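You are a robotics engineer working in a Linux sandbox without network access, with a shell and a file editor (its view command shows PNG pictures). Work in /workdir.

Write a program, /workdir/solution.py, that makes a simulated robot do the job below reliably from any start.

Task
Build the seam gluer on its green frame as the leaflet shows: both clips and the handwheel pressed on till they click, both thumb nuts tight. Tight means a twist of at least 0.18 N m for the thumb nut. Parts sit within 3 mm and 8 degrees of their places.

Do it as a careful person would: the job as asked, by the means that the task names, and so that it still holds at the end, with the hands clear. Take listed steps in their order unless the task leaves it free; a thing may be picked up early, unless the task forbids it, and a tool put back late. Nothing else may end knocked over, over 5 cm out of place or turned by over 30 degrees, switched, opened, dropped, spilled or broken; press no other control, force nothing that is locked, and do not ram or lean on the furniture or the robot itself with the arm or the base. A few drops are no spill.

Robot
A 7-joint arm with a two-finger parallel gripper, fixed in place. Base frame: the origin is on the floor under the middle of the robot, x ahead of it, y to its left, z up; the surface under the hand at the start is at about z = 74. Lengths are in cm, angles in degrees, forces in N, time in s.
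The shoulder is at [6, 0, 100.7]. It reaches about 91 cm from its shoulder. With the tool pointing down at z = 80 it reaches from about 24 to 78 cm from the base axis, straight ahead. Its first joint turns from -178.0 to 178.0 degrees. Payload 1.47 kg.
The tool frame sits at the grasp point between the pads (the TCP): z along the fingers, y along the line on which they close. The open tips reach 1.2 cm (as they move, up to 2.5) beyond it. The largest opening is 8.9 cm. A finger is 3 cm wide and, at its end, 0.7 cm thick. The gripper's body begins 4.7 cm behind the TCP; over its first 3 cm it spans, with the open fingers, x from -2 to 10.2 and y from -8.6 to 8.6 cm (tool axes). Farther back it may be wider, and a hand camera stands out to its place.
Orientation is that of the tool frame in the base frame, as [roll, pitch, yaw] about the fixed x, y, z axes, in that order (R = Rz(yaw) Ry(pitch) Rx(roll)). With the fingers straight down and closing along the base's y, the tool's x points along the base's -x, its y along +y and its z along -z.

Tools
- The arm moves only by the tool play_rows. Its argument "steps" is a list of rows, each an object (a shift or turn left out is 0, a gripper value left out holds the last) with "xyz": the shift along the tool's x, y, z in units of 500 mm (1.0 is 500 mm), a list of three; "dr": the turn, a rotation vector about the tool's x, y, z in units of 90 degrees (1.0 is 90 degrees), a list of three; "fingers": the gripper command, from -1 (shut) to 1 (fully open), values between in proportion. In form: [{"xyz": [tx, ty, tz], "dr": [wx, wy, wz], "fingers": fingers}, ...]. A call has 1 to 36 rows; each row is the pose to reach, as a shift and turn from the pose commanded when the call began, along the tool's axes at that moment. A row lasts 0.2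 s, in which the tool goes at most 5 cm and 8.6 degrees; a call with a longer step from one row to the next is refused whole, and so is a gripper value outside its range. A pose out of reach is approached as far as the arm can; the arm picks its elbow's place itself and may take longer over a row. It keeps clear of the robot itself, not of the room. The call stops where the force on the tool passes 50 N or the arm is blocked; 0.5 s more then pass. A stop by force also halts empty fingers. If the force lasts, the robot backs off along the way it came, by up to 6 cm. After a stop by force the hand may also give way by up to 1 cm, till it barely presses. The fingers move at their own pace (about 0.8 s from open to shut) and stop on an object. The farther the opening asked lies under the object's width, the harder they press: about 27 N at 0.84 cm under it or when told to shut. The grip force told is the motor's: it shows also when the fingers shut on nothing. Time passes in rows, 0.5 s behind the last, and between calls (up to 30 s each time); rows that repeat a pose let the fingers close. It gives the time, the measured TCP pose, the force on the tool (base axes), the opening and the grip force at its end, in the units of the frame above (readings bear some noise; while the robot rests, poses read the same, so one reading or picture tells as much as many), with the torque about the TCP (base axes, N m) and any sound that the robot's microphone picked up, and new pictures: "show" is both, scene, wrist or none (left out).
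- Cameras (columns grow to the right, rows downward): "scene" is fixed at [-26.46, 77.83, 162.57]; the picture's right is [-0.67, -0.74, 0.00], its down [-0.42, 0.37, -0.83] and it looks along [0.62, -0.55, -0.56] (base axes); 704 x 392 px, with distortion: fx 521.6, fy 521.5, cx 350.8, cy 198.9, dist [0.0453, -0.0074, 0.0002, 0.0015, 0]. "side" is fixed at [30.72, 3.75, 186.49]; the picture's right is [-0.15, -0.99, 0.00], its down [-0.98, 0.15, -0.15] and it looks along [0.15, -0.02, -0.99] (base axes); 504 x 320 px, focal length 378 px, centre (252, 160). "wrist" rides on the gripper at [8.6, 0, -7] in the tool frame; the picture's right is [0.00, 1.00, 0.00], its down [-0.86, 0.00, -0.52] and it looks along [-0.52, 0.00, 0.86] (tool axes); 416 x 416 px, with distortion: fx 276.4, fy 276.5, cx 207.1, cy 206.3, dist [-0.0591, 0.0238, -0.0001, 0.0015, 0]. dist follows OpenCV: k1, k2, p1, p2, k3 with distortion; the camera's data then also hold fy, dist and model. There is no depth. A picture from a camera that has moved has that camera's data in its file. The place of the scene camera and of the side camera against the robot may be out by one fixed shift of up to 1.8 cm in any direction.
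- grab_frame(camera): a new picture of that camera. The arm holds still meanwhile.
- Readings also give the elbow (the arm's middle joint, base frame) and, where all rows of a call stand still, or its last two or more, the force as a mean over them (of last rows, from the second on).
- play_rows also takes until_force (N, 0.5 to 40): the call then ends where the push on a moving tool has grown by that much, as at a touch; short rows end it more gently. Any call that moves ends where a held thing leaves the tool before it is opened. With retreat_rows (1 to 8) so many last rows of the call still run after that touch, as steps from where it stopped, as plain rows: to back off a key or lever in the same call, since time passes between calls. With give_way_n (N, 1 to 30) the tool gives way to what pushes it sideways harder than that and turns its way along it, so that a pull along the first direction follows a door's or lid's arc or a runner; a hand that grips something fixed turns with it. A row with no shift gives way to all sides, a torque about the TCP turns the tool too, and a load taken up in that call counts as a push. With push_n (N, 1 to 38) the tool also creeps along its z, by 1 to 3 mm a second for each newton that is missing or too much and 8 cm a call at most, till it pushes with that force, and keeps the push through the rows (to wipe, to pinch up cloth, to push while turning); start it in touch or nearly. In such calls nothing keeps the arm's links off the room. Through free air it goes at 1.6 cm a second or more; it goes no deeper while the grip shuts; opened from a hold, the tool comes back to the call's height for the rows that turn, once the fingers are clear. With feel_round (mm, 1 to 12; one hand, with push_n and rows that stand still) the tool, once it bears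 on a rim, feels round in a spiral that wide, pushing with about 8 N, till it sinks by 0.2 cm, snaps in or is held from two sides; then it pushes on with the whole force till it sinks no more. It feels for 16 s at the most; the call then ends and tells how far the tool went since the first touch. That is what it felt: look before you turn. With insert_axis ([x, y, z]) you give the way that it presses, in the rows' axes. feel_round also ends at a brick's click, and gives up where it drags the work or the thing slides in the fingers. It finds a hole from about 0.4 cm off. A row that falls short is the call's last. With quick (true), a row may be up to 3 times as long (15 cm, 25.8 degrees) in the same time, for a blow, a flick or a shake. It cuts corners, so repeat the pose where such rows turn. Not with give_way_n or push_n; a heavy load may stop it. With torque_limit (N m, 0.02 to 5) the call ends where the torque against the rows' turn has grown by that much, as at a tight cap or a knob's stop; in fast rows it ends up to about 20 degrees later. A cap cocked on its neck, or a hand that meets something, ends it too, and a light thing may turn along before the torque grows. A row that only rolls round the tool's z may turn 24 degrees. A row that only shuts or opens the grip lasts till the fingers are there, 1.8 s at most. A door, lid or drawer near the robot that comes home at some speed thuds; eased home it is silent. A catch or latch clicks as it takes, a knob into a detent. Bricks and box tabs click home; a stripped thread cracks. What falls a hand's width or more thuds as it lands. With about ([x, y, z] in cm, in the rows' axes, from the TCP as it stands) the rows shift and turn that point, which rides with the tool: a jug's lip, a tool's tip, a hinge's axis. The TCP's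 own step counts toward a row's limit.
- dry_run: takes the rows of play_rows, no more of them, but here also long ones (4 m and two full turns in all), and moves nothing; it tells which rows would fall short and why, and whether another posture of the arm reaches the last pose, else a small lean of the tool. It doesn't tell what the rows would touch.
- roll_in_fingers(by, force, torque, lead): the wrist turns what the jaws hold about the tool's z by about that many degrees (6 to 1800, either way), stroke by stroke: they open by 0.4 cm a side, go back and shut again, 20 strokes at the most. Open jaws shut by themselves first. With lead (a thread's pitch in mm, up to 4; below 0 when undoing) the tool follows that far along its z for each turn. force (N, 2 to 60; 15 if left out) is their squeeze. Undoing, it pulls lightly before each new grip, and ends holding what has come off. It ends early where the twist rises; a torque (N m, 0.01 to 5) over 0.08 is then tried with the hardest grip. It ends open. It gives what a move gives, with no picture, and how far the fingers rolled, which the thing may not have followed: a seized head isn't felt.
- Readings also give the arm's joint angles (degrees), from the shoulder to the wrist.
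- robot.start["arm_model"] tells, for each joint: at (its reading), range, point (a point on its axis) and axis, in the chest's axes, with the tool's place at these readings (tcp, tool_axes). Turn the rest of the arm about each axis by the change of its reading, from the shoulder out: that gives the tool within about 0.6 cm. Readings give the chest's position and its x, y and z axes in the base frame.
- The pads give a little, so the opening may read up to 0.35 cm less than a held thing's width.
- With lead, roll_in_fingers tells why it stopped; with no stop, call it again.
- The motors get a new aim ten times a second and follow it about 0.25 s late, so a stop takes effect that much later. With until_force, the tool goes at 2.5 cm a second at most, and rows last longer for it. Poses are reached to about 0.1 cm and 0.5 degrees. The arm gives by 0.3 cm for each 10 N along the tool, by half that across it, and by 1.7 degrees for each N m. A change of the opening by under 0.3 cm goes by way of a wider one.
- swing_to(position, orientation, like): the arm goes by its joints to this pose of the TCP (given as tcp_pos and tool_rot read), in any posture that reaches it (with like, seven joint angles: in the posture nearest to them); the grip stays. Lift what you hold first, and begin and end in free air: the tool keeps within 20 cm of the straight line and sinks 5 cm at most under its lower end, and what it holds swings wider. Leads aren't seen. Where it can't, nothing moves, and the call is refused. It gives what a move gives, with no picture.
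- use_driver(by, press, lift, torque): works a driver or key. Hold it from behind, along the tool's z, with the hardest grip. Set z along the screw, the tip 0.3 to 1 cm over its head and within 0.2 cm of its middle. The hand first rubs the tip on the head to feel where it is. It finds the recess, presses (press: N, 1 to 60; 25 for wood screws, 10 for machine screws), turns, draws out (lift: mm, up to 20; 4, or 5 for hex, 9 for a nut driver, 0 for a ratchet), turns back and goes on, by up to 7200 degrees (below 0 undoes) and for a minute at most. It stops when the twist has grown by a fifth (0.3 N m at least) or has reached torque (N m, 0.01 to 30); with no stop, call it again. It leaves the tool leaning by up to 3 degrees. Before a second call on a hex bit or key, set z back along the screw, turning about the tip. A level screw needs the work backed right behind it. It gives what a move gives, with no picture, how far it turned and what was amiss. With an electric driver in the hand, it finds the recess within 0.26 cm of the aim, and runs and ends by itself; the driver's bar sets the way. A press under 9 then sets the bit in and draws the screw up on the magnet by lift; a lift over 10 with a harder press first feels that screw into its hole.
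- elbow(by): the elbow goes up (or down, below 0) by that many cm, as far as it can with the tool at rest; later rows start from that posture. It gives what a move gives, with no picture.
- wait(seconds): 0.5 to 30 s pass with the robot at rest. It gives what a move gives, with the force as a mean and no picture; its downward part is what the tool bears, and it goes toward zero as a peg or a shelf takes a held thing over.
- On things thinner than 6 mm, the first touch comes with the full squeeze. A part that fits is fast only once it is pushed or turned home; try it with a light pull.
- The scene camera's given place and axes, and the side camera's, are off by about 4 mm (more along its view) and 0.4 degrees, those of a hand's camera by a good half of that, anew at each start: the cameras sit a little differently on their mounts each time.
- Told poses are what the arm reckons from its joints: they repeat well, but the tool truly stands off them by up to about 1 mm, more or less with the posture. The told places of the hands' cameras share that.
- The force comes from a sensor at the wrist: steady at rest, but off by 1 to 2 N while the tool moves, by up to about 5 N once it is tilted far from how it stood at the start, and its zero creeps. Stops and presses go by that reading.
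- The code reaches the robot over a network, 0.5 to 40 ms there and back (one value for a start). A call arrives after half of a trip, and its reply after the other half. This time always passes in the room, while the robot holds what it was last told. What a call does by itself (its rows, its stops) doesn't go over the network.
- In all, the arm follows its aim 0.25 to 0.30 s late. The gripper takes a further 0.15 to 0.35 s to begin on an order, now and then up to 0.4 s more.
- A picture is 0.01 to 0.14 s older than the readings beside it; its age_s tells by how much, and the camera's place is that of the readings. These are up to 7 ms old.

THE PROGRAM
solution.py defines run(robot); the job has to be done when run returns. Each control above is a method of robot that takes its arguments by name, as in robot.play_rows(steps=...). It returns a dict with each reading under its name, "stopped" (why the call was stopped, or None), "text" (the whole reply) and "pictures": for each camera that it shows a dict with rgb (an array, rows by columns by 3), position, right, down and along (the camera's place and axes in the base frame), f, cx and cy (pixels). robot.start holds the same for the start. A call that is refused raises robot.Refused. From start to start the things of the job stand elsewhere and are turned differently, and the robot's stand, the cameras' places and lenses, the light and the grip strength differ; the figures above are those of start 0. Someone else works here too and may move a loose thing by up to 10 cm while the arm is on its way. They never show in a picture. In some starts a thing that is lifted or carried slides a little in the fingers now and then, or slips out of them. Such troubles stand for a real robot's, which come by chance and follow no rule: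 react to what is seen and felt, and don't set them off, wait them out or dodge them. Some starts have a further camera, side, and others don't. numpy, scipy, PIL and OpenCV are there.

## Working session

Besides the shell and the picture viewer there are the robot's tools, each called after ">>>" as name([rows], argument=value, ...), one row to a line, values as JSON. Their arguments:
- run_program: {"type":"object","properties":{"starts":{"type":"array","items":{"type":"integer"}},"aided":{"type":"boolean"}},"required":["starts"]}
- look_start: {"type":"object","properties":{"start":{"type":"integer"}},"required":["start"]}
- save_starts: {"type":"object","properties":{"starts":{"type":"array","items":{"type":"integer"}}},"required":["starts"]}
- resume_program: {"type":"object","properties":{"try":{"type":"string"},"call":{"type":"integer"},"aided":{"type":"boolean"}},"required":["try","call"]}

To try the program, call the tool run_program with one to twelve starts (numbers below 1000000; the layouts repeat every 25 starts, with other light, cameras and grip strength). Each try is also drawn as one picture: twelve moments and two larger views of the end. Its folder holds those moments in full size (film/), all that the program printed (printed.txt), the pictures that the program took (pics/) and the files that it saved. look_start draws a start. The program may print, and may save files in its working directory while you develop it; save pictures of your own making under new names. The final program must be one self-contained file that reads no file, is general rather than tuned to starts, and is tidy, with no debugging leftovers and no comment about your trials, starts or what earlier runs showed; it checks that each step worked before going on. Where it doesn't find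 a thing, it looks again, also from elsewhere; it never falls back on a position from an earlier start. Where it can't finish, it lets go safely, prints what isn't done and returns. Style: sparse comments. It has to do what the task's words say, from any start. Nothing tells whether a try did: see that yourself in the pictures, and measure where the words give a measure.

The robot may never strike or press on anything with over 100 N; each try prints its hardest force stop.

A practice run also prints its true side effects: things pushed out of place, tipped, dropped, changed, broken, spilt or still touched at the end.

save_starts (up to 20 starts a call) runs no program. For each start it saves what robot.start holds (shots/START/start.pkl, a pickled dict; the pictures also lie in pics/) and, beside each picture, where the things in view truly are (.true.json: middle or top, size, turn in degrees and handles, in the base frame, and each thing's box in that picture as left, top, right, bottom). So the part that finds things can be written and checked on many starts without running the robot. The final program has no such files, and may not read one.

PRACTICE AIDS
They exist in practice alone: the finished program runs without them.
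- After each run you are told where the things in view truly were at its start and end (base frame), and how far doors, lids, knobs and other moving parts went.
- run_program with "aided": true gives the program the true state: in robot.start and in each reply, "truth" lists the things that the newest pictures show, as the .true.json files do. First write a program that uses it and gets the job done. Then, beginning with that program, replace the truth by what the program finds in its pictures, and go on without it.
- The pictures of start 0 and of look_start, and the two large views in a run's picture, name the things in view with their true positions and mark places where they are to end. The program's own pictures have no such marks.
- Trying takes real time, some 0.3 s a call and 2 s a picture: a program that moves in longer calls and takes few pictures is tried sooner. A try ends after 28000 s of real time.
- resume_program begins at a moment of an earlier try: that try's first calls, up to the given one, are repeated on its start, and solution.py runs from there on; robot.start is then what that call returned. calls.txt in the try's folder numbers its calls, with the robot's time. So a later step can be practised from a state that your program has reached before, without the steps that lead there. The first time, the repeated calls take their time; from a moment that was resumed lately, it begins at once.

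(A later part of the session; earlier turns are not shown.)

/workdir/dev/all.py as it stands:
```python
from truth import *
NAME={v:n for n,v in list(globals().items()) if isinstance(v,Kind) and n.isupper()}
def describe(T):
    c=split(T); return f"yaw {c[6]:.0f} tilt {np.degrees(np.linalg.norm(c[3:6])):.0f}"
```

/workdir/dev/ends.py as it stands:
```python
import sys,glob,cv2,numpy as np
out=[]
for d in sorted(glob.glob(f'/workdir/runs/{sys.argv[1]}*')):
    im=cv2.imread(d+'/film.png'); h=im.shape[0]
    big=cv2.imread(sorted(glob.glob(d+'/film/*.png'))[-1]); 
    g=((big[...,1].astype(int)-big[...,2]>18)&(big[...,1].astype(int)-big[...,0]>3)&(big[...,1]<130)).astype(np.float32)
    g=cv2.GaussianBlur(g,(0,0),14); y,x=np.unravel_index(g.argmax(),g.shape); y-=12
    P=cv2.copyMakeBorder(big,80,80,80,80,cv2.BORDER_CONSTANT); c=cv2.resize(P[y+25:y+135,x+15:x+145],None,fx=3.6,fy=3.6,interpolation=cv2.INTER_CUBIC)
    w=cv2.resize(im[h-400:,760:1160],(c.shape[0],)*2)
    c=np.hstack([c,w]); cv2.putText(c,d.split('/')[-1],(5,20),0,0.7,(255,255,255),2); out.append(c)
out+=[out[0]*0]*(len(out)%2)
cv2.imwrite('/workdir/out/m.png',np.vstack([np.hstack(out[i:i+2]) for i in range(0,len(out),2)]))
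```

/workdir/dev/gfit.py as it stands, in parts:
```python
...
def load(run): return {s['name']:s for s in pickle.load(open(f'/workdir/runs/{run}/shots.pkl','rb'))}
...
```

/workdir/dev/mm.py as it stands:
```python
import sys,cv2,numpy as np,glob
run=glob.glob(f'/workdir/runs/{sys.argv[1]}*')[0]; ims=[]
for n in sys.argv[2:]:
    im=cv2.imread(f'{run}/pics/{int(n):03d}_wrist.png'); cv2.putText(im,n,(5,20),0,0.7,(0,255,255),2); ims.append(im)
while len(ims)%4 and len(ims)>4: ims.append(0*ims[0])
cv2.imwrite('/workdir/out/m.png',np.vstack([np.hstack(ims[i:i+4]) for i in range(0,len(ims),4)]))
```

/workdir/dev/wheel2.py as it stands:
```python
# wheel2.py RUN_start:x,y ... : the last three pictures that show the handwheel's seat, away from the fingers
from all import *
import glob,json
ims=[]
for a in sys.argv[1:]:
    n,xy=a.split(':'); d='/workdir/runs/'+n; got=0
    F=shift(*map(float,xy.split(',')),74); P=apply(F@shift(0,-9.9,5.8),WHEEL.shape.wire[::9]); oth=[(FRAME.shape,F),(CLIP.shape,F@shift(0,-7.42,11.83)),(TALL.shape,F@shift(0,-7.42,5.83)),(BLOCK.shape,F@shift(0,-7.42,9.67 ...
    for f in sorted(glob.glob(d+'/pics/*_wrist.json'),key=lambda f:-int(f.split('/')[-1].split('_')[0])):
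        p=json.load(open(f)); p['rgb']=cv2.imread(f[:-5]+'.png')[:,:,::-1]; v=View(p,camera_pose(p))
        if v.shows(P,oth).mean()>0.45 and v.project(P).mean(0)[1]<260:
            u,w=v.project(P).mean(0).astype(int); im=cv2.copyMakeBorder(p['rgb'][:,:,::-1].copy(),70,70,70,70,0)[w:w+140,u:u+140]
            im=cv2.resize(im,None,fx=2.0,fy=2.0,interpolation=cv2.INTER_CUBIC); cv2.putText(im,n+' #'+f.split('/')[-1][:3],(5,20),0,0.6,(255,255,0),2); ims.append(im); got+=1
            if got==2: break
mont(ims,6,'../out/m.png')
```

```bash
cd /workdir; sed -n 1571,2108p solution.py
```

```text
# ---------------------------------------------------------------- the job

# The leaflet's steps: the part, its seats in the frame's axes, the height where it first meets anything,
# and how far above its seat it may be let go where the fingers have no room.
STEPS = (
    (PAN, [(0, 0, 1.0)], 7.4, 0.3),
    (LOW, [(0, -7.42, 4.0), (0, 7.42, 4.0)], 12.6, 1.0),
    (STEEL, [(0, 0, 5.8)], 13.0, 0.2),
    (ROD, [(2.78, 0, 6.6)], 13.0, 1.9),
    (TALL, [(0, -7.42, 5.83), (0, 7.42, 5.83)], 12.6, 0.3),
    (RUBBER, [(0, 0, 9.6)], 13.0, 0.2),
    (BLOCK, [(0, -7.42, 9.67), (0, 7.42, 9.67)], 12.6, 0.3),
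    (CLIP, [(0, -7.42, 11.83), (0, 7.42, 11.83)], 12.6, 0.0),
    (WHEEL, [(0, -9.9, 5.8)], 5.8, 0.0),
    (PLATE, [(6.2, 0, 7.0)], 8.2, 0.7),
    (FEED, [(-5.52, 0, 7.4)], 10.6, 2.7),
    (GUIDE, [(-5.52, -4.4, 8.0), (-5.52, 4.4, 8.0)], 10.6, 0.2),
    (NUT, [(-6.92, -4.4, 10.05), (-6.92, 4.4, 10.05)], 10.6, 0.0),
)
THREAD, PITCH, TWIST = 0.85, 0.1, 0.25
LATCHING, PATIENCE = (CLIP, WHEEL), 18
EASY_POSTURE = [0, 0, 0, 97, 0, 88, 0]


class Job:
    def __init__(self, robot):
        self.arm, self.scene = Arm(robot), Scene(74.0)
        self.held = self.grip = self.width = None
        self.clues, self.last_seen, self.shaken, self.regrips = {}, {}, False, 0
        self.dice = np.random.default_rng(0)
        self.undone, self.seated = [], {}

    # Moving and looking

    def room(self, *but):
        return Room(self.scene, self.held, *but)

    def unwind(self):
        """Brings the elbow back over the arm's line, from where it drifts off."""
        height = self.scene.table + 34
        if self.scene.frame:
            self.arm.move(self.room().aloft(self.arm.aim), tool((*HOME, height), 0))
        self.arm.call("swing_to", position=[*HOME.tolist(), height], orientation=[180, 0, 0], like=EASY_POSTURE)

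    def travel(self, goal, opening=None):
        if not self.held and abs(self.arm.reply["joint angles"][0] - heading(self.arm.aim[:3, 3] - SHOULDER)) > 70:
            self.unwind()
        start, room, hanging = self.arm.aim, self.room(), 4.0
        widths = set(np.linspace(self.arm.width, self.arm.width if opening is None else opening, 3))
        if self.held:
            hanging = max(hanging, apply(inv(self.grip), self.held.kind.shape.wire)[:, 2].max())
        elif all(room.tightness(line(start, goal, 2.0), width, 1.5) < np.inf for width in widths):
            return self.arm.move(goal, opening=opening)
        if opening is None or opening < self.arm.width:
            return self.arm.move(room.aloft(start, hanging), room.aloft(goal, hanging), goal, opening=opening)
        self.arm.move(room.aloft(start, hanging))
        self.arm.move(room.aloft(goal, hanging), goal, opening=opening)

    def views_from(self, poses):
        views = []
        for T in poses:
            if not self.scene.frame:
                self.arm.move(T, opening=FULL_OPENING)
            elif self.room().tightness([T], FULL_OPENING, 1.0) < np.inf:
                self.travel(T, FULL_OPENING)
            else:
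                continue
            views.append(self.arm.look())
        return views

    def flats(self, views):
        z = self.scene.table
        return [Flat(v, v.on_level([v.c * [1, 0.8]], z)[0], min(42, 1.25 * (v.camera[2, 3] - z))) for v in views]

    def sweep(self, turned):
        z = self.scene.table
        near = [tool(around(45, a + turned, z + 28), a + turned) for a in (-50, -27, -2, 22, 46)]
        far = [tool(around(60, a + turned, z + 24.5), a + turned, 31) for a in (52, 36, 18, -2, -24)]
        return self.views_from(near + far)

    def comb(self, views=()):
        """Pictures that, with these, show each spot of the kit's patch twice."""
        scene, room, P = self.scene, self.room(), self.scene.patch()
        poses = [tool(around(r, a, scene.table + z), a + side, lean)
                 for r, a, z, side, lean in self.dice.uniform((34, -65, 21, -130, 0), (72, 65, 28, 130, 48), (900, 5))]
        poses = [T for T in poses
                 if -31 < (inv(scene.frame.T) @ T)[1, 3] < 42 and room.tightness([T], FULL_OPENING, 1.5) < np.inf]
        sights = np.array([scene.shown_well(P, scene.first_views[0].moved(T)) for T in poses])
        wanted, chosen = 2 - sum((scene.shown_well(P, view) for view in views), np.zeros(len(P))), []
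        while (gain := sights @ np.maximum(wanted, 0) ** 2).max() > 9:
            chosen.append(poses[gain.argmax()])
            wanted -= sights[gain.argmax()]
            sights[gain.argmax()] = False
        return self.views_from(sorted(chosen, key=lambda T: heading(T[:3, 3] - SHOULDER)))

    def find_frame(self):
        """Finds the frame, and by it the camera's exact seat on the hand. Gives the pictures taken."""
        scene, views = self.scene, []
        self.unwind()
        for turned, least in ((0, 0.18), (8, 0.14), (-8, 0.1)):
            views += self.sweep(turned)
            found = scene.search(FRAME, self.flats(views), scene.usual_rests(FRAME), tries=4)
            if found and found[0].score > least:
                break
        else:
            raise Mishap("the frame isn't in sight")
        T = pose(found[0].T[:3, 3]) @ turn(EZ, heading(found[0].T[:3, 0]))
        scene.things = [Thing(FRAME, T)]
        scene.frame = scene.things[0]
        scene.find_borders(self.flats(views))
        views += self.views_from([T @ turn(EZ, yaw) @ tool((out, 0, z), 0, lean) for yaw, lean, out, z in (
            (-90, 0, 9, 20), (-45, 20, 0, 19), (0, 0, 9, 20), (0, 25, -2, 20), (45, -10, 8, 22), (90, 0, 9, 20))])
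        showing = [v for v in views if v.shows(apply(T, [FRAME.middle]), margin=30).all()]
        fingers = finger_shape(self.arm.width)
        scene.frame.T, self.arm.correction = calibrate(FRAME.shape, T, showing, fingers, *find_fingers(fingers, views))
        scene.table = scene.frame.T[2, 3]
        for view in views:
            view.camera = view.camera @ self.arm.correction
        return views

    def survey(self):
        scene = self.scene
        views = scene.first_views = self.find_frame()
        for least in (0.55, 0.5, 0.35):
            if least > 0.35:
                views += self.comb(views)
                flats = self.flats(views)
                scene.find_borders(flats)
            scene.take_stock(flats, least)
            scene.add_holders(views)
            if not any(scene.lacks(kind) for kind in PARTS):
                break
        scene.first_spots = [t.middle for t in scene.things if t.loose]

    def views_of(self, spot, turns):
        """Pictures of a spot from above, with the camera toward each of these sides."""
        radius, azimuth = np.linalg.norm((spot - SHOULDER)[:2]), heading(spot - SHOULDER)
        height = max(spot[2] + 12, self.scene.table + 19.5)
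        if radius > 68:
            return self.views_from([tool(around(62, azimuth + a / 8, height + 2), azimuth + a / 3, 28) for a in turns])
        poses = [tool((*spot[:2], height), azimuth + a) @ shift(2.5) for a in turns]
        return self.views_from([self.room().aloft(T) for T in poses])

    def look_for(self, kind):
        """Looks where there are clues, then everywhere, till a loose part of this kind is found."""
        scene, before = self.scene, self.last_seen.get(kind, np.eye(4))
        stands = [(t.middle + 4 * EZ, (-140, -70, 0, 70, 140)) for t in scene.things if t.kind in (FRAME, RACK)]
        looks = [(spot, (-70, 0, 70)) for spot in self.clues.pop(kind, ())] + [(None, ()), *stands, (None, ())]
        expected, seen, checked = None if before is None else lie(kind, before), [], []
        for spot, turns in looks:
            views = self.comb() if spot is None else self.views_of(spot, turns)
            scene.recheck(views)
            for guess in scene.find_stray(kind, self.flats(views), expected, spot)[:2] if views else ():
                if guess.score > 0.25 and all(np.linalg.norm(guess.middle - spot) > 2.5 for spot in checked):
                    checked.append(guess.middle)
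                    close = self.views_of(guess.middle, (-100, -35, 35, 100)) or views
                    seen = apart(seen + scene.find_stray(kind, self.flats(close), expected, guess.middle))
                    if seen and seen[0].score > 0.52:
                        return scene.admit(seen[0], before)
        if not seen or seen[0].score < 0.28:
            raise Mishap(f"no {kind.name} is in sight", 6)
        return scene.admit(seen[0], before)

    def lose(self, thing, fallen=False, clues=None):
        """Notes that a part has to be looked for."""
        self.scene.things.remove(thing)
        self.last_seen[thing.kind] = None if fallen else thing.T
        self.clues[thing.kind] = clues or [thing.middle]

    # Taking

    def plan(self, thing, place):
        """A plan for the place if there is a good one, else for a spare spot, else any."""
        room, good = self.room(thing), 9.0 if self.regrips < 2 else 25.0
        wanted = thing.kind is place.kind
        direct = wanted and lie(thing.kind, thing.T) == 0 and choose_plan(room, thing, place, good)
        return (direct or choose_plan(room, thing, Spare(room, thing), 99.0)
                or wanted and choose_plan(room, thing, place, 25.0))

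    def approach(self, thing, place):
        """Goes above the thing and makes sure where it lies. Gives the plan for taking it, or None."""
        arm, plan = self.arm, self.plan(thing, place)
        for _ in range(4):
            views, seen = [], None
            if plan:
                self.travel(plan.hover, max(plan.opening, 5.5))
                views = [arm.look()]
                seen = self.scene.confirm(thing, views)
            unclear_from_above = plan and not seen
            if not seen:
                views += self.views_of(thing.middle, (-60, 0, 60))
                seen = self.scene.confirm(thing, views)
            if not seen:
                self.lose(thing)
                raise Mishap(f"the {thing.kind.name} isn't where it was")
            thing.T = seen.T
            self.scene.refine_near(thing, views)
            plan = self.plan(thing, place)
            if not plan or (gap(arm.pose, plan.hover) < 1.6 and angle(arm.pose, plan.at) < 17):
                return plan
            if unclear_from_above:
                break
        self.travel(plan.hover, plan.opening)
        return plan

    def rescue(self, thing):
        """Gets a part that can't be taken to a better spot: pinched anyhow, or drawn along under the fingertips."""
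        arm, way = self.arm, choose_rescue(self.room(thing), thing)
        if not way:
            self.lose(thing, fallen=True)
            raise Mishap(f"there is no way to take the {thing.kind.name}", 4)
        at, opening, by = way
        self.scene.shunned.append(at)
        self.travel(raised(at, HOVER), opening)
        above = arm.probe(raised(at, 1.0), 6, 0.5)
        if above and opening:
            arm.probe(at, 5, 0.2)
            arm.fingers(0)
            if by is None and arm.width > 0.5:
                if self.draw_out(thing, inv(thing.T) @ arm.pose, raised(at, HOVER)):
                    return self.set_down()
            elif arm.width > 0.5:
                arm.rise(0.15)
                arm.probe(pose(by) @ arm.aim, 14, 0.5)
            arm.fingers(opening)
        elif above and not arm.probe(raised(at, -0.6), 3, 0.1):
            end = pose(by) @ raised(arm.pose, -0.35)
            arm.rise(-0.35, step=0.1)
            arm.probe(end, 14, 0.5)
        thing.T = shift(*(arm.pose - at)[:2, 3]) @ thing.T
        self.lose(thing)
        arm.rise(HOVER)

    def take(self, thing, plan):
        arm, up = self.arm, unit((plan.hover - plan.at)[:3, 3])
        arm.move(plan.hover, opening=plan.opening)
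        if arm.probe(pose(up) @ plan.at, 6, 0.5):
            arm.probe(plan.at, 5, 0.2)
        if gap(arm.pose, plan.at) < 0.3:
            arm.fingers(0)
            grip = plan.grip @ inv(plan.at) @ arm.pose
            if -0.45 < arm.width - plan.width < 0.25 and self.draw_out(thing, grip, plan.hover):
                return
            arm.fingers(plan.opening)
        self.scene.shunned.append(plan.at)
        thing.misses += 1
        arm.move(pose(HOVER * up) @ arm.aim, step=1.5)
        raise Mishap(f"the grip on the {thing.kind.name} failed")

    def draw_out(self, thing, grip, goal):
        """Lifts a gripped part, gently if it is lodged. Gives whether it came free; if not, it is put back."""
        arm, start = self.arm, self.arm.aim
        self.held, self.grip, self.width = thing, grip, arm.width
        if not self.scene.lodged(thing):
            arm.move(goal, step=1.5)
        elif not arm.follow(line(start, goal, 0.4), until_force=14, give_way_n=4):
            self.check_hold()
            arm.probe(start, 6, 0.4)
            self.held = None
        return self.held is not None

    def check_hold(self):
        if abs(self.arm.width - self.width) > 0.4:
            raise Mishap(f"the {self.held.kind.name} slipped")

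    def see_held(self, view):
        """Corrects the grip. The part is taken to have slid or turned between the pads only on clear signs."""
        shape, start = self.held.kind.shape, view.hand @ inv(self.grip)
        others, R = self.scene.near(start[:3, 3], 12, self.held), view.hand[:3, :3]
        level = np.c_[unit(np.cross(R[:, 1], EZ)), R[:, 1], EZ]
        firm = np.kron(np.eye(2), level) @ np.diag([0.2, 0.03, 0.005, *np.radians([0.1, 0.05, 0.3])])
        loose = np.kron(np.eye(2), R) @ np.diag([0.4, 0.04, 0.4, *np.radians([0.5, 6, 0.5])])
        T, share = polish(shape, fit(shape, start, [view], firm, others, (7, 5, 3, 2, 1.5))[0], [view], firm, others)
        guesses = [nudge(start, np.r_[R @ [dx, 0, dz], np.radians(tip) * R[:, 1]]) for dx, dz, tip in (
            (0, 0, 0), (0, 0.5, 0), (0.6, 0, 0), (-0.6, 0, 0), (0, 0, 14), (0, 0, -14),
            (0, 1, 0), (0, 0, 30), (0, 0, -30))]
        slid = best_fit(fit(shape, guess, [view], loose, others, (9, 5, 3, 2, 1.5, 1.5)) for guess in guesses)[0]
        slid, slid_share = polish(shape, slid, [view], loose, others)
        if slid_share > max(1.2 * share, share + 0.12, 0.38):
            self.grip = inv(slid) @ view.hand
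        elif share > 0.33:
            doubt = 0.5 if gap(start, T) < 0.2 else 0
            self.grip = inv(pose(doubt * (start - T)[:3, 3]) @ T) @ view.hand
        elif self.held.kind not in LATCHING and self.regrips < 2:
            self.width, self.regrips = None, self.regrips + 1
            raise Mishap(f"the {self.held.kind.name} doesn't hang as it was taken")

    # Putting

    def line_up(self, plan):
        """Brings the held part to where its way into the place begins. Gives the tool's last pose, and the drop."""
        arm, place, goal = self.arm, plan.place, plan.goal
        self.travel(place.lookout @ goal @ self.grip)
        for _ in range(3):
            self.check_hold()
            self.see_held(arm.look())
            goal = place.kind.nearest_twin(goal, arm.pose @ inv(self.grip))
            at = goal @ self.grip
            cost, drop = place.rate(self.room(), at, plan.width)
            if cost == np.inf and (gap(at, plan.goal @ plan.grip) > 0.6 or angle(at, plan.goal @ plan.grip) > 5):
                raise Mishap(f"the {place.kind.name} has slid too far")
            if gap(arm.pose, place.lookout @ at) < 0.4 and angle(arm.pose, at) < 3:
                break
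            arm.move(place.lookout @ at)
        arm.move(*([raised(place.start @ at, place.lookout[2, 3])] if place.kind is WHEEL else []), place.start @ at)
        return at, drop if cost < np.inf else plan.drop

    def insert(self, goal, way):
        """Feeds the held part along way, feeling for the opening if it meets a rim. Gives whether it got there."""
        arm = self.arm
        for at_rim in (False, True):
            if at_rim:
                arm.feel(way)
            if (goal - arm.pose)[:3, 3] @ way > 0:
                arm.probe(pose(0.1 * way) @ goal, 7, 0.25)
            self.check_hold()
            if (goal - arm.pose)[:3, 3] @ way < 0.3:
                return True
        return False

    def press(self, at, way):
        """Pushes the held part home, harder and harder. Gives whether it clicked."""
        arm, free, bottomed = self.arm, self.arm.force, False
        arm.heard["snap"] = 0
        if self.insert(pose(-0.55 * way) @ at, way):
            for beyond in (0.6, 1.2, 1.8):
                if not arm.heard["snap"]:
                    arm.probe(pose(beyond * way) @ at, 25, 0.12)
                    bottomed |= beyond < 1 and gap(arm.pose, at) < 0.2
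        if bottomed and not arm.heard["snap"] and self.held.kind is CLIP:
            self.grip = inv(CLIP.flipped(inv(self.grip)))
            arm.ease(way, free)
            raise Mishap("the clip doesn't click and may be upside down")
        return arm.heard["snap"] > 0

    def put(self, plan):
        arm, place = self.arm, plan.place
        for _ in range(3):
            at, drop = self.line_up(plan)
            free = arm.force
            if isinstance(place, Seat) and place.kind in LATCHING:
                home = self.press(at, place.way)
            else:
                home = self.insert(raised(at, drop), place.way)
            arm.ease(place.way, free)
            if home:
                return self.let_go(at @ inv(self.grip), max(place.lead - drop, HOVER))
            self.check_hold()
            arm.move(place.start @ at, step=1.0)
        raise Mishap(f"the {place.kind.name} doesn't go in")

    def let_go(self, T, rise):
        self.arm.fingers(self.arm.width + 0.55)
        self.held.T, self.held = T, None
        self.arm.rise(rise)

    def set_down(self):
        """Puts the held part on a free patch of the table, however it hangs in the fingers."""
        arm, room, thing = self.arm, self.room(), self.held
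        spare = Spare(room, thing)
        cost, drop, goal = spare.best(room, Grip(self.grip, arm.width))
        unsure = cost == np.inf or not self.width or abs(arm.width - self.width) > 0.4
        at = raised(goal, drop) @ self.grip if cost < np.inf else raised(tool(spare.T[:3, 3], 0), fingertip(arm.width))
        self.travel(raised(at, 14 if unsure else 10))
        free = arm.force
        arm.probe(raised(at, -0.3), 4, 0.25)
        arm.ease(-EZ, free)
        self.let_go(arm.pose @ inv(self.grip), HOVER)
        self.lose(thing, unsure)

    def recover(self):
        """Gets the hand into free air and empties it. Notes where a lost part may have fallen."""
        arm, thing = self.arm, self.held
        height = self.scene.table + 19.5 - arm.aim[2, 3]
        if height > 0.5:
            arm.follow(line(arm.aim, raised(arm.aim, min(height, HOVER + 5)), 1.2))
        if thing and arm.width > 0.3:
            self.set_down()
        elif thing:
            here, back = arm.pose[:3, 3], (thing.middle - arm.pose[:3, 3]) * [1, 1, 0]
            steps = np.linspace(0, 1, int(np.linalg.norm(back) / 16) + 2)
            clues = [np.r_[(here + back * s)[:2], self.scene.table + 9.5] for s in (steps[1:] + steps[:-1]) / 2]
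            self.lose(thing, True, clues)
            self.held = None
            self.shaken |= np.linalg.norm((here - self.scene.frame.middle)[:2]) < 22

    # Finishing

    def inspect(self, thing, views):
        """Gives whether the part sits where it was put; if not, its pose is corrected."""
        if self.scene.astray(thing, views) is not None:
            T = self.scene.astray(thing, views + self.views_of(thing.middle, (-60, 60)))
            hangs = T is not None and np.linalg.norm((T - thing.T)[:2, 3]) < 0.4
            if hangs and thing.kind in (LOW, TALL, BLOCK, PLATE, FEED, GUIDE):
                self.tamp(thing, 10)
                T = self.scene.astray(thing, self.views_of(thing.middle, (-60, 0, 60)))
            if T is not None:
                thing.T = T
                return False
        return True

    def audit(self):
        """After a fall onto the frame: the pan and the rod are done again if they were knocked out of place."""
        covered = any(thing.kind is STEEL for thing in self.seated)
        for thing in [t for t in self.seated if t.kind is (ROD if covered else PAN)]:
            if not self.inspect(thing, self.views_of(thing.middle, (-70, 0, 70))):
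                thing.loose = True
                self.undone.insert(0, self.seated.pop(thing))
        self.shaken = False

    def tamp(self, thing, force):
        """Presses a part into its place with the shut fingers."""
        arm, room, yaw = self.arm, self.room(thing), heading(self.scene.frame.T[:3, 0])
        way, spot, turns = -EZ, np.r_[thing.middle[:2], apply(thing.T, thing.kind.shape.wire)[:, 2].max()], (0, 90, -90)
        if thing.kind is WHEEL:
            way, spot, turns = thing.T[:3, 1], thing.middle - 2.55 * thing.T[:3, 1] - 0.5 * EZ, (-90,)
        at = max((raised(tool(spot, yaw + a), fingertip(0)) for a in turns), key=lambda T: room.clearance(T, 0))
        start = pose(-1.2 * way) @ at
        self.travel(raised(start, HOVER), 0)
        if arm.probe(start, force, 0.3):
            arm.probe(pose(force / STIFFNESS * way) @ at, force, 0.15)
        arm.move(pose(-1.2 * way) @ arm.pose, raised(start, HOVER), step=1.0)

    def mind_latches(self):
        """A latch pops as it comes loose. They are all pressed again till a snap has answered each pop."""
        heard = self.arm.heard
        heard["snap"] = 0
        for thing in 2 * [t for t in self.scene.things if t.kind in LATCHING and not t.loose]:
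            if heard["pop"] > heard["snap"]:
                self.tamp(thing, 20)
        if heard["pop"] > heard["snap"]:
            print("A clip or the handwheel may be loose.")
        heard.clear()

    def tighten(self, nut):
        """Runs the nut down its stud. Gives whether the twist was reached after a fair number of turns."""
        arm, rolled, tight = self.arm, 0.0, False
        nut.T = raised(nut.T, -THREAD)
        spot = apply(nut.T, [0, 0, 0.65 + fingertip(2.6)])
        at = tool(spot, heading(spot - SHOULDER))
        self.travel(raised(at, HOVER), 3.6)
        arm.probe(at, 5, 0.3)
        for _ in range(9):
            arm.call("roll_in_fingers", by=720, lead=10 * PITCH, torque=TWIST)
            rolled += float(re.search(r"fingers rolled: (-?[\d.]+)", arm.reply["text"])[1])
            stop = arm.reply["stopped"] or ""
            tight = "torque" in stop and rolled > 0.4 * 360 * THREAD / PITCH
            if tight or "hold nothing" in stop:
                break
            if "torque" in stop:
                arm.call("roll_in_fingers", by=-180)
            arm.move(pose(spot, arm.aim[:3, :3]), opening=3.6)
        arm.rise(HOVER)
        return tight

    def finish(self, thing, place, views=None):
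        """Makes a part fast that lies in its seat, checks it, and ticks off its step."""
        kind, fast = thing.kind, True
        if kind is NUT:
            fast = self.tighten(thing)
        elif kind in LATCHING and not self.arm.heard["snap"]:
            self.tamp(thing, 20)
            fast = self.arm.heard["snap"] > 0
        if not ((kind in LATCHING or self.inspect(thing, views or [self.arm.look()])) and fast):
            raise Mishap(f"the {kind.name} doesn't sit right")
        thing.loose, self.seated[thing] = False, place
        self.undone.remove(place)

    def in_the_way(self, thing):
        """Whether a part lies in the frame, or where the handwheel will bar the way to it."""
        reaches = [np.linalg.norm((thing.middle - seat.T[:3, 3])[:2]) for seat in self.undone if seat.kind is WHEEL]
        return self.scene.in_frame(thing.middle) or (thing.kind in (GUIDE, NUT) and min(reaches, default=np.inf) < 4.5)

    def attempt(self):
        """Takes a part to its seat, or aside for a better grip or to clear the frame. Gives whether it is seated."""
        scene, kind = self.scene, self.undone[0].kind
        found = [self.look_for(k) for k in {*self.clues, kind} if k in self.clues or not scene.loose(k)]
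        if self.shaken:
            self.audit()
        place = self.undone[0]
        for thing, seat in itertools.product(found, self.undone):
            if seat.kind is place.kind and seat.holds(thing):
                thing.T, self.arm.heard["snap"] = seat.T, 0
                self.finish(thing, seat, self.views_of(thing.middle, (0,)) if seat.kind is not NUT else None)
                return True
        strays = [t for t in scene.things if t.loose and t.kind is not place.kind and self.in_the_way(t)]
        thing = min(strays or scene.loose(place.kind), key=lambda t: t.misses + 0.01 * gap(t.T, place.T))
        plan = self.approach(thing, place)
        if not plan or thing.misses > 2:
            self.rescue(thing)
            return False
        turned = lie(thing.kind, thing.T) != 0 or scene.lodged(thing)
        self.take(thing, plan)
        self.put(plan)
        if plan.place is place:
            self.finish(thing, place)
            return True
        self.regrips, thing.misses = self.regrips + 1, 0
        if turned:
            self.lose(thing)
        return False

    def mount(self):
        """Seats the next part."""
        self.regrips, self.scene.shunned = 0, []
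        patience = PATIENCE
        while patience > 0:
            try:
                if patience < PATIENCE:
                    self.recover()
                if self.attempt():
                    return
                patience -= 1
            except Mishap as mishap:
                print(f"{mishap}; trying again")
                patience -= mishap.weight
        raise Mishap(f"the {self.undone[0].kind.name} couldn't be seated")

    def build(self):
        self.survey()
        self.undone = [Seat(kind, self.scene.frame.T @ shift(*seat), mouth + 1.0 - seat[2], drop)
                       for kind, seats, mouth, drop in STEPS for seat in seats]
        while self.undone:
            self.mount()
            self.mind_latches()


def run(robot):
    job = Job(robot)
    try:
        job.build()
    except Exception as error:
        print(f"Stopped: {error}. Not done:", ", ".join(seat.kind.name for seat in job.undone) or "everything")
    try:
        job.recover()
        job.arm.rise(max(job.scene.table + 27 - job.arm.aim[2, 3], 0))
    except Mishap as mishap:
        print(f"The hand couldn't be drawn back: {mishap}")
```

```bash
cd /workdir/dev; export OMP_NUM_THREADS=1; python ends.py 043; cp ../out/m.png ../out/e43.png; python wheel2.py 043_start37:57,-11.7 043_start38:57,-16.7 043_start39:57,3.3 043_start40:57,-1.7; cp ../out/m.png ../out/w43.png; cd ..; awk '{printf "%s:%s:%s ", $1,$2,substr($4,1,4)}' runs/043_start39/calls.txt | fold -w 200 | tail -22; ls runs/043_start39/pics | grep png | tr '\n' ' ' | fold -w 200 | tail -8
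```

```text
25:504.5:play 226:504.6:grab 227:506.3:play 228:509.4:play 229:511.0:play 230:512.5:play 231:514.0:play 232:518.0:play 233:518.0:grab 234:519.0:play 235:526.0:play 236:527.3:play 237:528.7:play 238:53
0.4:play 239:530.4:grab 240:531.6:play 241:535.2:play 242:535.2:grab 243:536.9:play 244:539.8:play 245:541.3:play 246:542.9:play 247:544.4:play 248:547.0:play 249:547.0:grab 250:548.2:play 251:552.3:p
lay 252:553.6:play 253:554.8:play 254:556.3:play 255:556.3:grab 256:558.6:play 257:563.8:play 258:563.8:grab 259:566.2:play 260:569.3:play 261:571.0:play 262:572.6:play 263:574.1:play 264:577.4:play 2
65:577.5:grab 266:578.4:play 267:582.4:play 268:583.7:play 269:585.2:play 270:586.8:play 271:586.8:grab 272:589.5:play 273:591.9:play 274:592.0:grab 275:594.8:play 276:597.7:play 277:599.3:play 278:60
0.6:play 279:602.1:play 280:604.3:play 281:604.3:grab 282:605.3:play 283:609.2:play 284:610.4:play 285:611.9:play 286:611.9:grab 287:616.0:play 288:616.0:grab 289:618.2:play 290:621.2:play 291:622.9:p
lay 292:624.2:play 293:625.8:play 294:628.5:play 295:628.5:grab 296:629.5:play 297:631.3:play 298:633.6:play 299:635.0:play 300:636.3:play 301:637.8:play 302:640.0:play 303:644.0:play 304:644.0:grab 3
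05:647.4:play 306:650.4:play 307:651.9:play 308:653.5:play 309:655.0:play 310:660.1:play 311:660.1:grab 312:661.1:play 313:662.8:play 314:665.2:play 315:666.5:play 316:667.8:play 317:669.2:play 318:67
1.3:play 319:671.4:grab 320:673.5:play 321:676.7:play 322:678.4:play 323:680.0:play 324:684.1:play 325:685.3:play 326:685.3:grab 327:686.2:play 328:688.0:play 329:690.3:play 330:691.6:play 331:693.0:p
lay 332:694.5:play 333:697.6:play 334:703.0:play 335:706.7:play 336:709.2:play 337:710.6:play 338:715.9:play 339:719.5:play 340:722.2:play 341:723.6:play 342:728.9:play 343:732.8:play 344:735.4:play 3
45:736.7:play 346:742.1:play 347:745.6:play 348:748.3:play 349:755.2:play 350:755.2:grab 351:758.3:play 352:761.4:play 353:763.0:play 354:764.8:play 355:766.5:play 356:769.0:play 357:769.0:grab 358:77
0.5:play 359:773.1:play 360:775.4:play 361:776.7:play 362:778.1:play 363:779.6:play 364:781.5:play 365:785.6:play 366:785.6:grab 367:788.5:play 368:791.5:play 369:793.2:play 370:794.8:play 371:796.5:p
lay 372:799.6:play 373:799.6:grab 374:800.6:play 375:803.2:play 376:804.5:play 377:806.1:play 378:806.1:grab 379:807.9:play 380:811.5:play 381:811.5:grab 382:813.0:play 383:816.2:play 384:817.9:play 3
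85:820.0:play 386:821.5:play 387:825.3:play 388:825.3:grab 389:826.4:play 390:828.5:play 391:829.6:play 392:831.2:play 393:831.2:grab 394:834.9:play 395:834.9:grab 396:836.5:play 397:839.5:play 398:84
1.2:play 399:842.8:play 400:844.3:play 401:847.2:play 402:847.3:grab 403:848.2:play 404:851.7:play 405:853.3:play 406:854.8:play 407:854.8:grab 408:858.9:play 409:858.9:grab 410:860.3:play 411:860.3:g
rab 412:861.7:play 413:861.7:grab 414:866.5:play 415:869.4:play 416:871.2:play 417:872.7:play 418:874.2:play 419:879.9:play 420:887.6:play 421:889.6:play 422:891.0:play 423:892.5:play 424:894.7:play 4
25:899.7:play 426:899.7:grab 427:902.3:play 428:902.3:grab 429:904.9:play 430:904.9:grab 431:911.9:play 432:911.9:grab 433:914.3:play 434:914.3:grab 435:916.9:play 436:916.9:grab 437:919.3:play 438:91
9.3:grab 439:923.6:play 440:923.6:grab 441:925.7:play 442:928.7:play 443:930.4:play 444:932.1:play 445:933.7:play 446:937.9:play 447:937.9:grab 448:939.1:play 449:941.1:play 450:959.9:play 451:961.2:p
lay 452:963.0:play 453:964.5:play 454:964.5:grab 455:966.4:play 456:969.3:play 457:969.4:grab 458:971.2:play 459:974.1:play 460:975.7:play 461:977.0:play 462:978.7:play 463:981.5:play 464:981.5:grab 4
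65:982.4:play 466:984.4:play 467:988.0:play 468:989.3:play 469:990.8:play 470:993.4:play 471:998.7:play 472:1049.5:roll 473:1050.9:play 474:1102.0:roll 475:1103.4:play 476:1155.0:roll 477:1156.4:play 
478:1169.6:roll 479:1171.1:play 480:1171.1:grab 481:1175.7:play 482:1175.8:grab 483:1177.4:play 484:1180.5:play 485:1182.2:play 486:1183.8:play 487:1185.3:play 488:1189.3:play 489:1189.3:grab 490:1190
.2:play 491:1192.2:play 492:1196.8:play 493:1198.2:play 494:1199.7:play 495:1203.1:play 496:1208.4:play 497:1260.4:roll 498:1261.7:play 499:1312.8:roll 500:1314.1:play 501:1365.0:roll 502:1366.3:play 
503:1379.6:roll 504:1381.1:play 505:1381.1:grab 506:1383.0:play rist.png 031_wrist.png 034_wrist.png 036_wrist.png 038_wrist.png 041_wrist.png 043_wrist.png 046_wrist.png 049_wrist.png 053_wrist.png 055_wrist.png 059_wrist.png 068_wrist.png 075_wrist.png 078_wrist
.png 089_wrist.png 097_wrist.png 105_wrist.png 115_wrist.png 117_wrist.png 119_wrist.png 122_wrist.png 124_wrist.png 126_wrist.png 128_wrist.png 131_wrist.png 139_wrist.png 145_wrist.png 148_wrist.png
 150_wrist.png 152_wrist.png 155_wrist.png 158_wrist.png 160_wrist.png 163_wrist.png 165_wrist.png 167_wrist.png 169_wrist.png 171_wrist.png 174_wrist.png 176_wrist.png 178_wrist.png 180_wrist.png 183
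_wrist.png 186_wrist.png 188_wrist.png 190_wrist.png 192_wrist.png 194_wrist.png 202_wrist.png 209_wrist.png 212_wrist.png 220_wrist.png 225_wrist.png 228_wrist.png 236_wrist.png 241_wrist.png 244_wri
st.png 252_wrist.png 257_wrist.png 262_wrist.png 269_wrist.png 275_wrist.png 279_wrist.png 286_wrist.png 292_wrist.png 296_wrist.png 303_wrist.png 309_wrist.png 312_wrist.png 320_wrist.png 325_wrist.p
ng 327_wrist.png 335_wrist.png 344_wrist.png 351_wrist.png 360_wrist.png 367_wrist.png 393_wrist.png 400_wrist.png 410_wrist.png 417_wrist.png 422_wrist.png 425_wrist.png 433_wrist.png 438_wrist.png 4
40_wrist.png 447_wrist.png 452_wrist.png 454_wrist.png 456_wrist.png 458_wrist.png 472_wrist.png 474_wrist.png 476_wrist.png 478_wrist.png 480_wrist.png 483_wrist.png 485_wrist.png 487_wrist.png 494_w
rist.png 501_wrist.png 505_wrist.png 512_wrist.png 530_wrist.png 532_wrist.png 539_wrist.png 557_wrist.png 
```

View /workdir/out/e43.png

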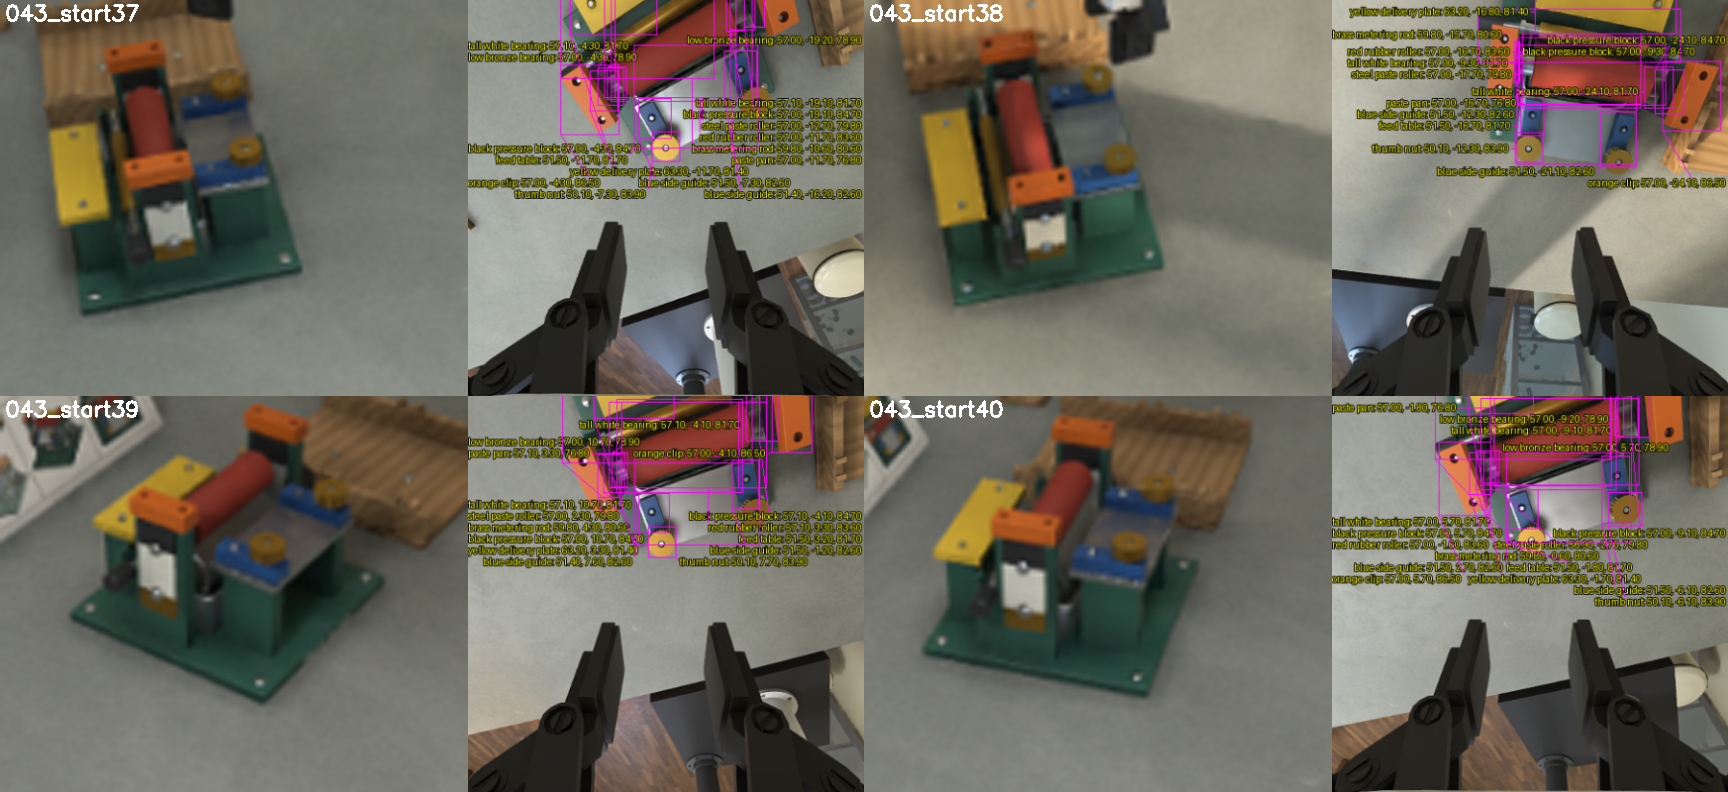

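View /workdir/out/w43.png

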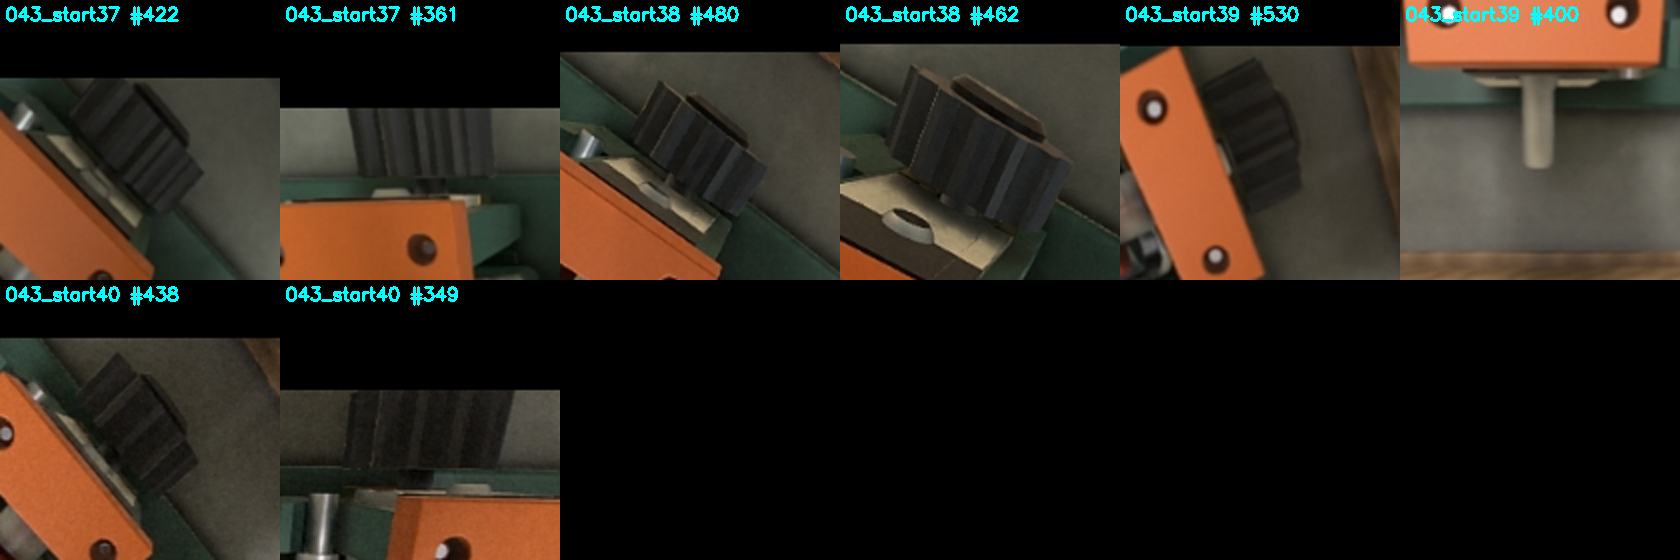

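```bash
cd /workdir; sed -n 1045,1197p solution.py; cat dev/build.py; cat dev/mkstate.py; grep -rn -i "pop" runs/0[23]*/printed.txt | head -30
```

```text
# ---------------------------------------------------------------- the arm

SHOULDER = np.array([6.0, 0.0, 100.7])
UPPER_ARM, FOREARM, FULL_OPENING, STIFFNESS = 29.77, 35.12, 8.88, 20.0
DOWN = pose(R=np.diag([1.0, -1.0, -1.0]))


class Mishap(Exception):
    """Something went wrong that another attempt may mend; the greater the weight, the less likely."""

    def __init__(self, text, weight=1):
        super().__init__(text)
        self.weight = weight


def tool(p, yaw, lean=0.0):
    """The tool pointing down with its camera toward yaw, its tip leaning toward the camera's side."""
    return pose(p) @ turn(EZ, yaw) @ turn(EY, -lean) @ DOWN


def around(radius, azimuth, z):
    return np.r_[SHOULDER[:2] + radius * turn(EZ, azimuth)[:2, 0], z]


def split(T):
    """Place, tilt and heading, the heading counted so that the wrist doesn't wind up."""
    axis, azimuth = np.array([T[1, 2], -T[0, 2], 0]), heading(T[:3, 3] - SHOULDER)
    tilt = unit(axis) * np.arctan2(np.linalg.norm(axis), -T[2, 2])
    return np.r_[T[:3, 3], tilt, azimuth + wrap(heading(cv2.Rodrigues(-tilt)[0] @ T[:3, 0]) - azimuth)]


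def join(c):
    return pose(c[:3], cv2.Rodrigues(c[3:6])[0]) @ turn(EZ, c[6]) @ DOWN


def line(A, B, step):
    """The poses after A on the way to B."""
    a, b = split(A), split(B)
    n = int(max(gap(A, B) / step, (abs(a[6] - b[6]) + np.degrees(np.linalg.norm(a[3:6] - b[3:6]))) / 7.5)) + 1
    return [join(a + (b - a) * (k + 1) / n) for k in range(n)]


def wrist(T):
    z = T[:3, 2]
    back = SHOULDER - T[:3, 3]
    return T[:3, 3] - 24.7 * z + 7.6 * unit(back - (back @ z) * z)


def strain(T):
    """How awkward the pose is for the arm: 0 at ease, infinite beyond its reach or its wrist's range."""
    out = wrist(T) - SHOULDER
    length, twist = np.linalg.norm(out), abs(split(T)[6] - heading(T[:3, 3] - SHOULDER))
    if not 14 < length < 64.6 or twist > 155:
        return np.inf
    bend = np.degrees(np.arccos((FOREARM ** 2 + length ** 2 - UPPER_ARM ** 2) / (2 * FOREARM * length)))
    forearm = turn(EZ, heading(out)) @ turn(EY, bend + 12.7 - np.degrees(np.arcsin(out[2] / length)))
    along, aside, up = T[:3, 2] @ forearm[:3, :3]
    flex = np.degrees(np.arccos(np.clip(along, -1, 1)))
    if flex < 8 or up > 0.3 * abs(aside):
        return np.inf
    return max(length - 62.5, 0) + max(25 - flex, 0) / 10 + max(twist - 95, 0) / 40


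def camera_pose(picture):
    U, _, V = np.linalg.svd(np.array([picture["right"], picture["down"], picture["along"]], float).T)
    return pose(picture["position"], U @ V)


class Arm:
    """aim is the pose last commanded, pose the one measured."""

    def __init__(self, robot):
        self.robot, self.reply, self.heard = robot, robot.start, collections.Counter()
        self.aim = self.pose
        self.mount = inv(self.pose) @ camera_pose(robot.start["pictures"]["wrist"])
        self.correction = np.eye(4)

    @property
    def pose(self):
        return reading_pose(self.reply)

    @property
    def width(self):
        return self.reply["gripper_width"]

    @property
    def force(self):
        return np.array(self.reply["contact_force"], float)

    def call(self, name, **arguments):
        """Gives whether the call ran to its end."""
        try:
            self.reply = getattr(self.robot, name)(**arguments)
        except self.robot.Refused as refusal:
            raise Mishap(f"the robot refused a move ({refusal})") from None
        self.aim = self.pose
        self.heard.update(re.findall(r"\w+", " ".join(re.findall(r"heard: (.*)", self.reply["text"]))))
        return not self.reply["stopped"] and "out of reach" not in self.reply["text"]

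    def follow(self, poses, opening=None, **options):
        fingers = {} if opening is None else {"fingers": float(np.clip(2 * opening / FULL_OPENING - 1, -1, 1))}
        for i in range(0, len(poses), 36):
            way = [self.aim] + poses[i:i + 36]
            steps = [inv(way[0]) @ T for T in way[1:]]
            rows = [{"xyz": (S[:3, 3] / 50).tolist(), "dr": (rotvec(S) * 2 / np.pi).tolist(), **fingers} for S in steps]
            ran = self.call("play_rows", steps=rows, **options)
            aim = way[-1] if ran else min(line(way[0], way[-1], 0.05), key=lambda T: gap(T, self.pose))
            if ran and "until_force" in options:
                self.aim = aim
            elif "push_n" not in options and gap(aim, self.pose) < 0.3 and angle(aim, self.pose) < 1.5:
                miss = np.r_[self.pose[:3, 3] - aim[:3, 3], rotvec(self.pose @ inv(aim))]
                self.aim = nudge(aim, 0.2 * miss * ran)
            if not ran:
                return False
        return True

    def move(self, *goals, opening=None, step=4.0):
        """Through free air, by way of each goal."""
        poses = [self.aim]
        for goal in goals:
            poses += line(poses[-1], goal, step)
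        if not self.follow(poses[1:], opening):
            raise Mishap(f"a move fell short ({self.reply['stopped'] or 'out of reach'})")

    def rise(self, by, step=1.5):
        self.move(raised(self.aim, by), step=step)

    def probe(self, goal, force, step):
        """Toward the goal till something resists. Gives whether the way was free."""
        return self.follow(line(self.aim, goal, step), until_force=force)

    def feel(self, way):
        """Feels round for an opening, pushing along way."""
        free = self.force
        self.follow([self.aim] * 5, push_n=10, feel_round=4, insert_axis=(way @ self.aim[:3, :3]).tolist())
        self.ease(way, free)

    def ease(self, way, free):
        """Takes back the push along way, till the force reads as it did in free air."""
        back = min((self.force - free) @ way + 1, 0) / STIFFNESS
        if back < -0.08:
            self.follow([pose(back * way * k / 4) @ self.aim for k in (1, 2, 3, 4)])
            self.aim = self.pose

    def fingers(self, opening):
        self.follow([self.aim] * 2, opening)

    def look(self):
        picture = self.robot.grab_frame(camera="wrist")["pictures"]["wrist"]
        camera = camera_pose(picture)
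        return View(picture, camera @ self.correction, camera @ inv(self.mount), finger_screen(round(self.width, 1)))


import sys,glob,pickle
# build.py final | dev [stop=KIND] [resume=run:call] [extra=file]
src=''.join(open(f).read() for f in sorted(glob.glob('/workdir/src/*.py')))
o=dict(a.split('=') for a in sys.argv[2:])
if sys.argv[1]=='dev':
    R=None
    for mark,line in (("        if slid_share > max(","        self.debug = share, slid_share, slid, T\n"),("        T = thing.kind.nearest_twin(T, thing.T)\n","        self.debug = share, best, T\n")):
        assert src.count(mark)==1,mark; src=src.replace(mark,line+mark)
    if 'resume' in o:
        r,c=o['resume'].split(':'); R=(int(c),open(glob.glob(f'/workdir/runs/{r}*/state{c}.pkl')[0],'rb').read())
    src+=f"\nRESUME = {R!r}\nSTOP = {o.get('stop')!r}\n"+(open(o['extra']).read() if 'extra' in o else '')+open('/workdir/dev/hooks.py').read()
open('/workdir/solution.py','w').write(src); compile(src,'s','exec')
from replay import *
S,view=surveyed('038_start22'); F=S.frame.T; D=pickle.load(open('/tmp/sv_038_start22.pkl','rb'))
things=[(NAME[t.kind],t.T,t.loose,t.score,0) for t in S.things if t.kind not in PARTS or t.kind is NUT]
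for k,seats,*_ in STEPS[:-1]:
    things+=[(NAME[k],F@shift(*s),False,1.0,0) for s in seats]
pickle.dump(dict(things=things,borders=D['borders'],table=D['table'],mount=MOUNT,correction=D['correction']),open('/workdir/runs/038_start22/state388.pkl','wb'))
```

```bash
cd /workdir; python - <<'E'
import glob,json
for f in sorted(glob.glob('runs/043_start39/pics/*_wrist.json'))[-45:-15]:
    p=json.load(open(f)); print(f[-14:-11], [round(x,1) for x in p['position']], {k:v for k,v in p.items() if k in('time_s','age_s','t')})
print(p.keys())
E
python dev/mm.py 043_start39 335 344 351 360 367 393 400 410
```

```text
279 [56.9, -28.9, 92.8] {'age_s': 0.028}
286 [57.0, -5.2, 96.3] {'age_s': 0.055}
292 [57.1, -5.3, 98.9] {'age_s': 0.031}
296 [48.0, 19.1, 91.7] {'age_s': 0.029}
303 [65.6, -4.2, 98.2] {'age_s': 0.037}
309 [65.5, -4.1, 101.3] {'age_s': 0.034}
312 [63.0, 18.2, 94.5] {'age_s': 0.055}
320 [60.8, 10.8, 100.8] {'age_s': 0.044}
325 [60.8, 10.8, 103.7] {'age_s': 0.046}
327 [83.3, -22.6, 93.1] {'age_s': 0.024}
335 [63.5, -4.1, 99.5] {'age_s': 0.047}
344 [62.0, -32.3, 84.4] {'age_s': 0.03}
351 [70.0, 10.7, 90.9] {'age_s': 0.048}
360 [65.3, 10.6, 102.8] {'age_s': 0.032}
367 [65.4, 10.7, 97.7] {'age_s': 0.057}
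393 [68.2, -25.1, 92.9] {'age_s': 0.035}
400 [57.1, -5.8, 99.4] {'age_s': 0.03}
410 [62.4, 42.3, 90.9] {'age_s': 0.031}
417 [63.1, 12.0, 93.1] {'age_s': 0.025}
422 [63.1, 12.0, 97.7] {'age_s': 0.045}
425 [47.1, 55.2, 90.3] {'age_s': 0.052}
433 [51.6, 11.9, 94.9] {'age_s': 0.033}
438 [51.5, 11.9, 100.1] {'age_s': 0.027}
440 [42.8, 17.3, 91.0] {'age_s': 0.039}
447 [60.0, -1.1, 95.6] {'age_s': 0.045}
452 [60.1, -1.0, 98.9] {'age_s': 0.03}
454 [69.6, 18.4, 105.8] {'age_s': 0.026}
456 [66.3, 27.4, 105.9] {'age_s': 0.047}
458 [61.6, 35.8, 105.8] {'age_s': 0.056}
472 [69.7, 19.6, 100.6] {'age_s': 0.037}
dict_keys(['position', 'right', 'down', 'along', 'f', 'cx', 'cy', 'fy', 'dist', 'model', 'age_s'])
```

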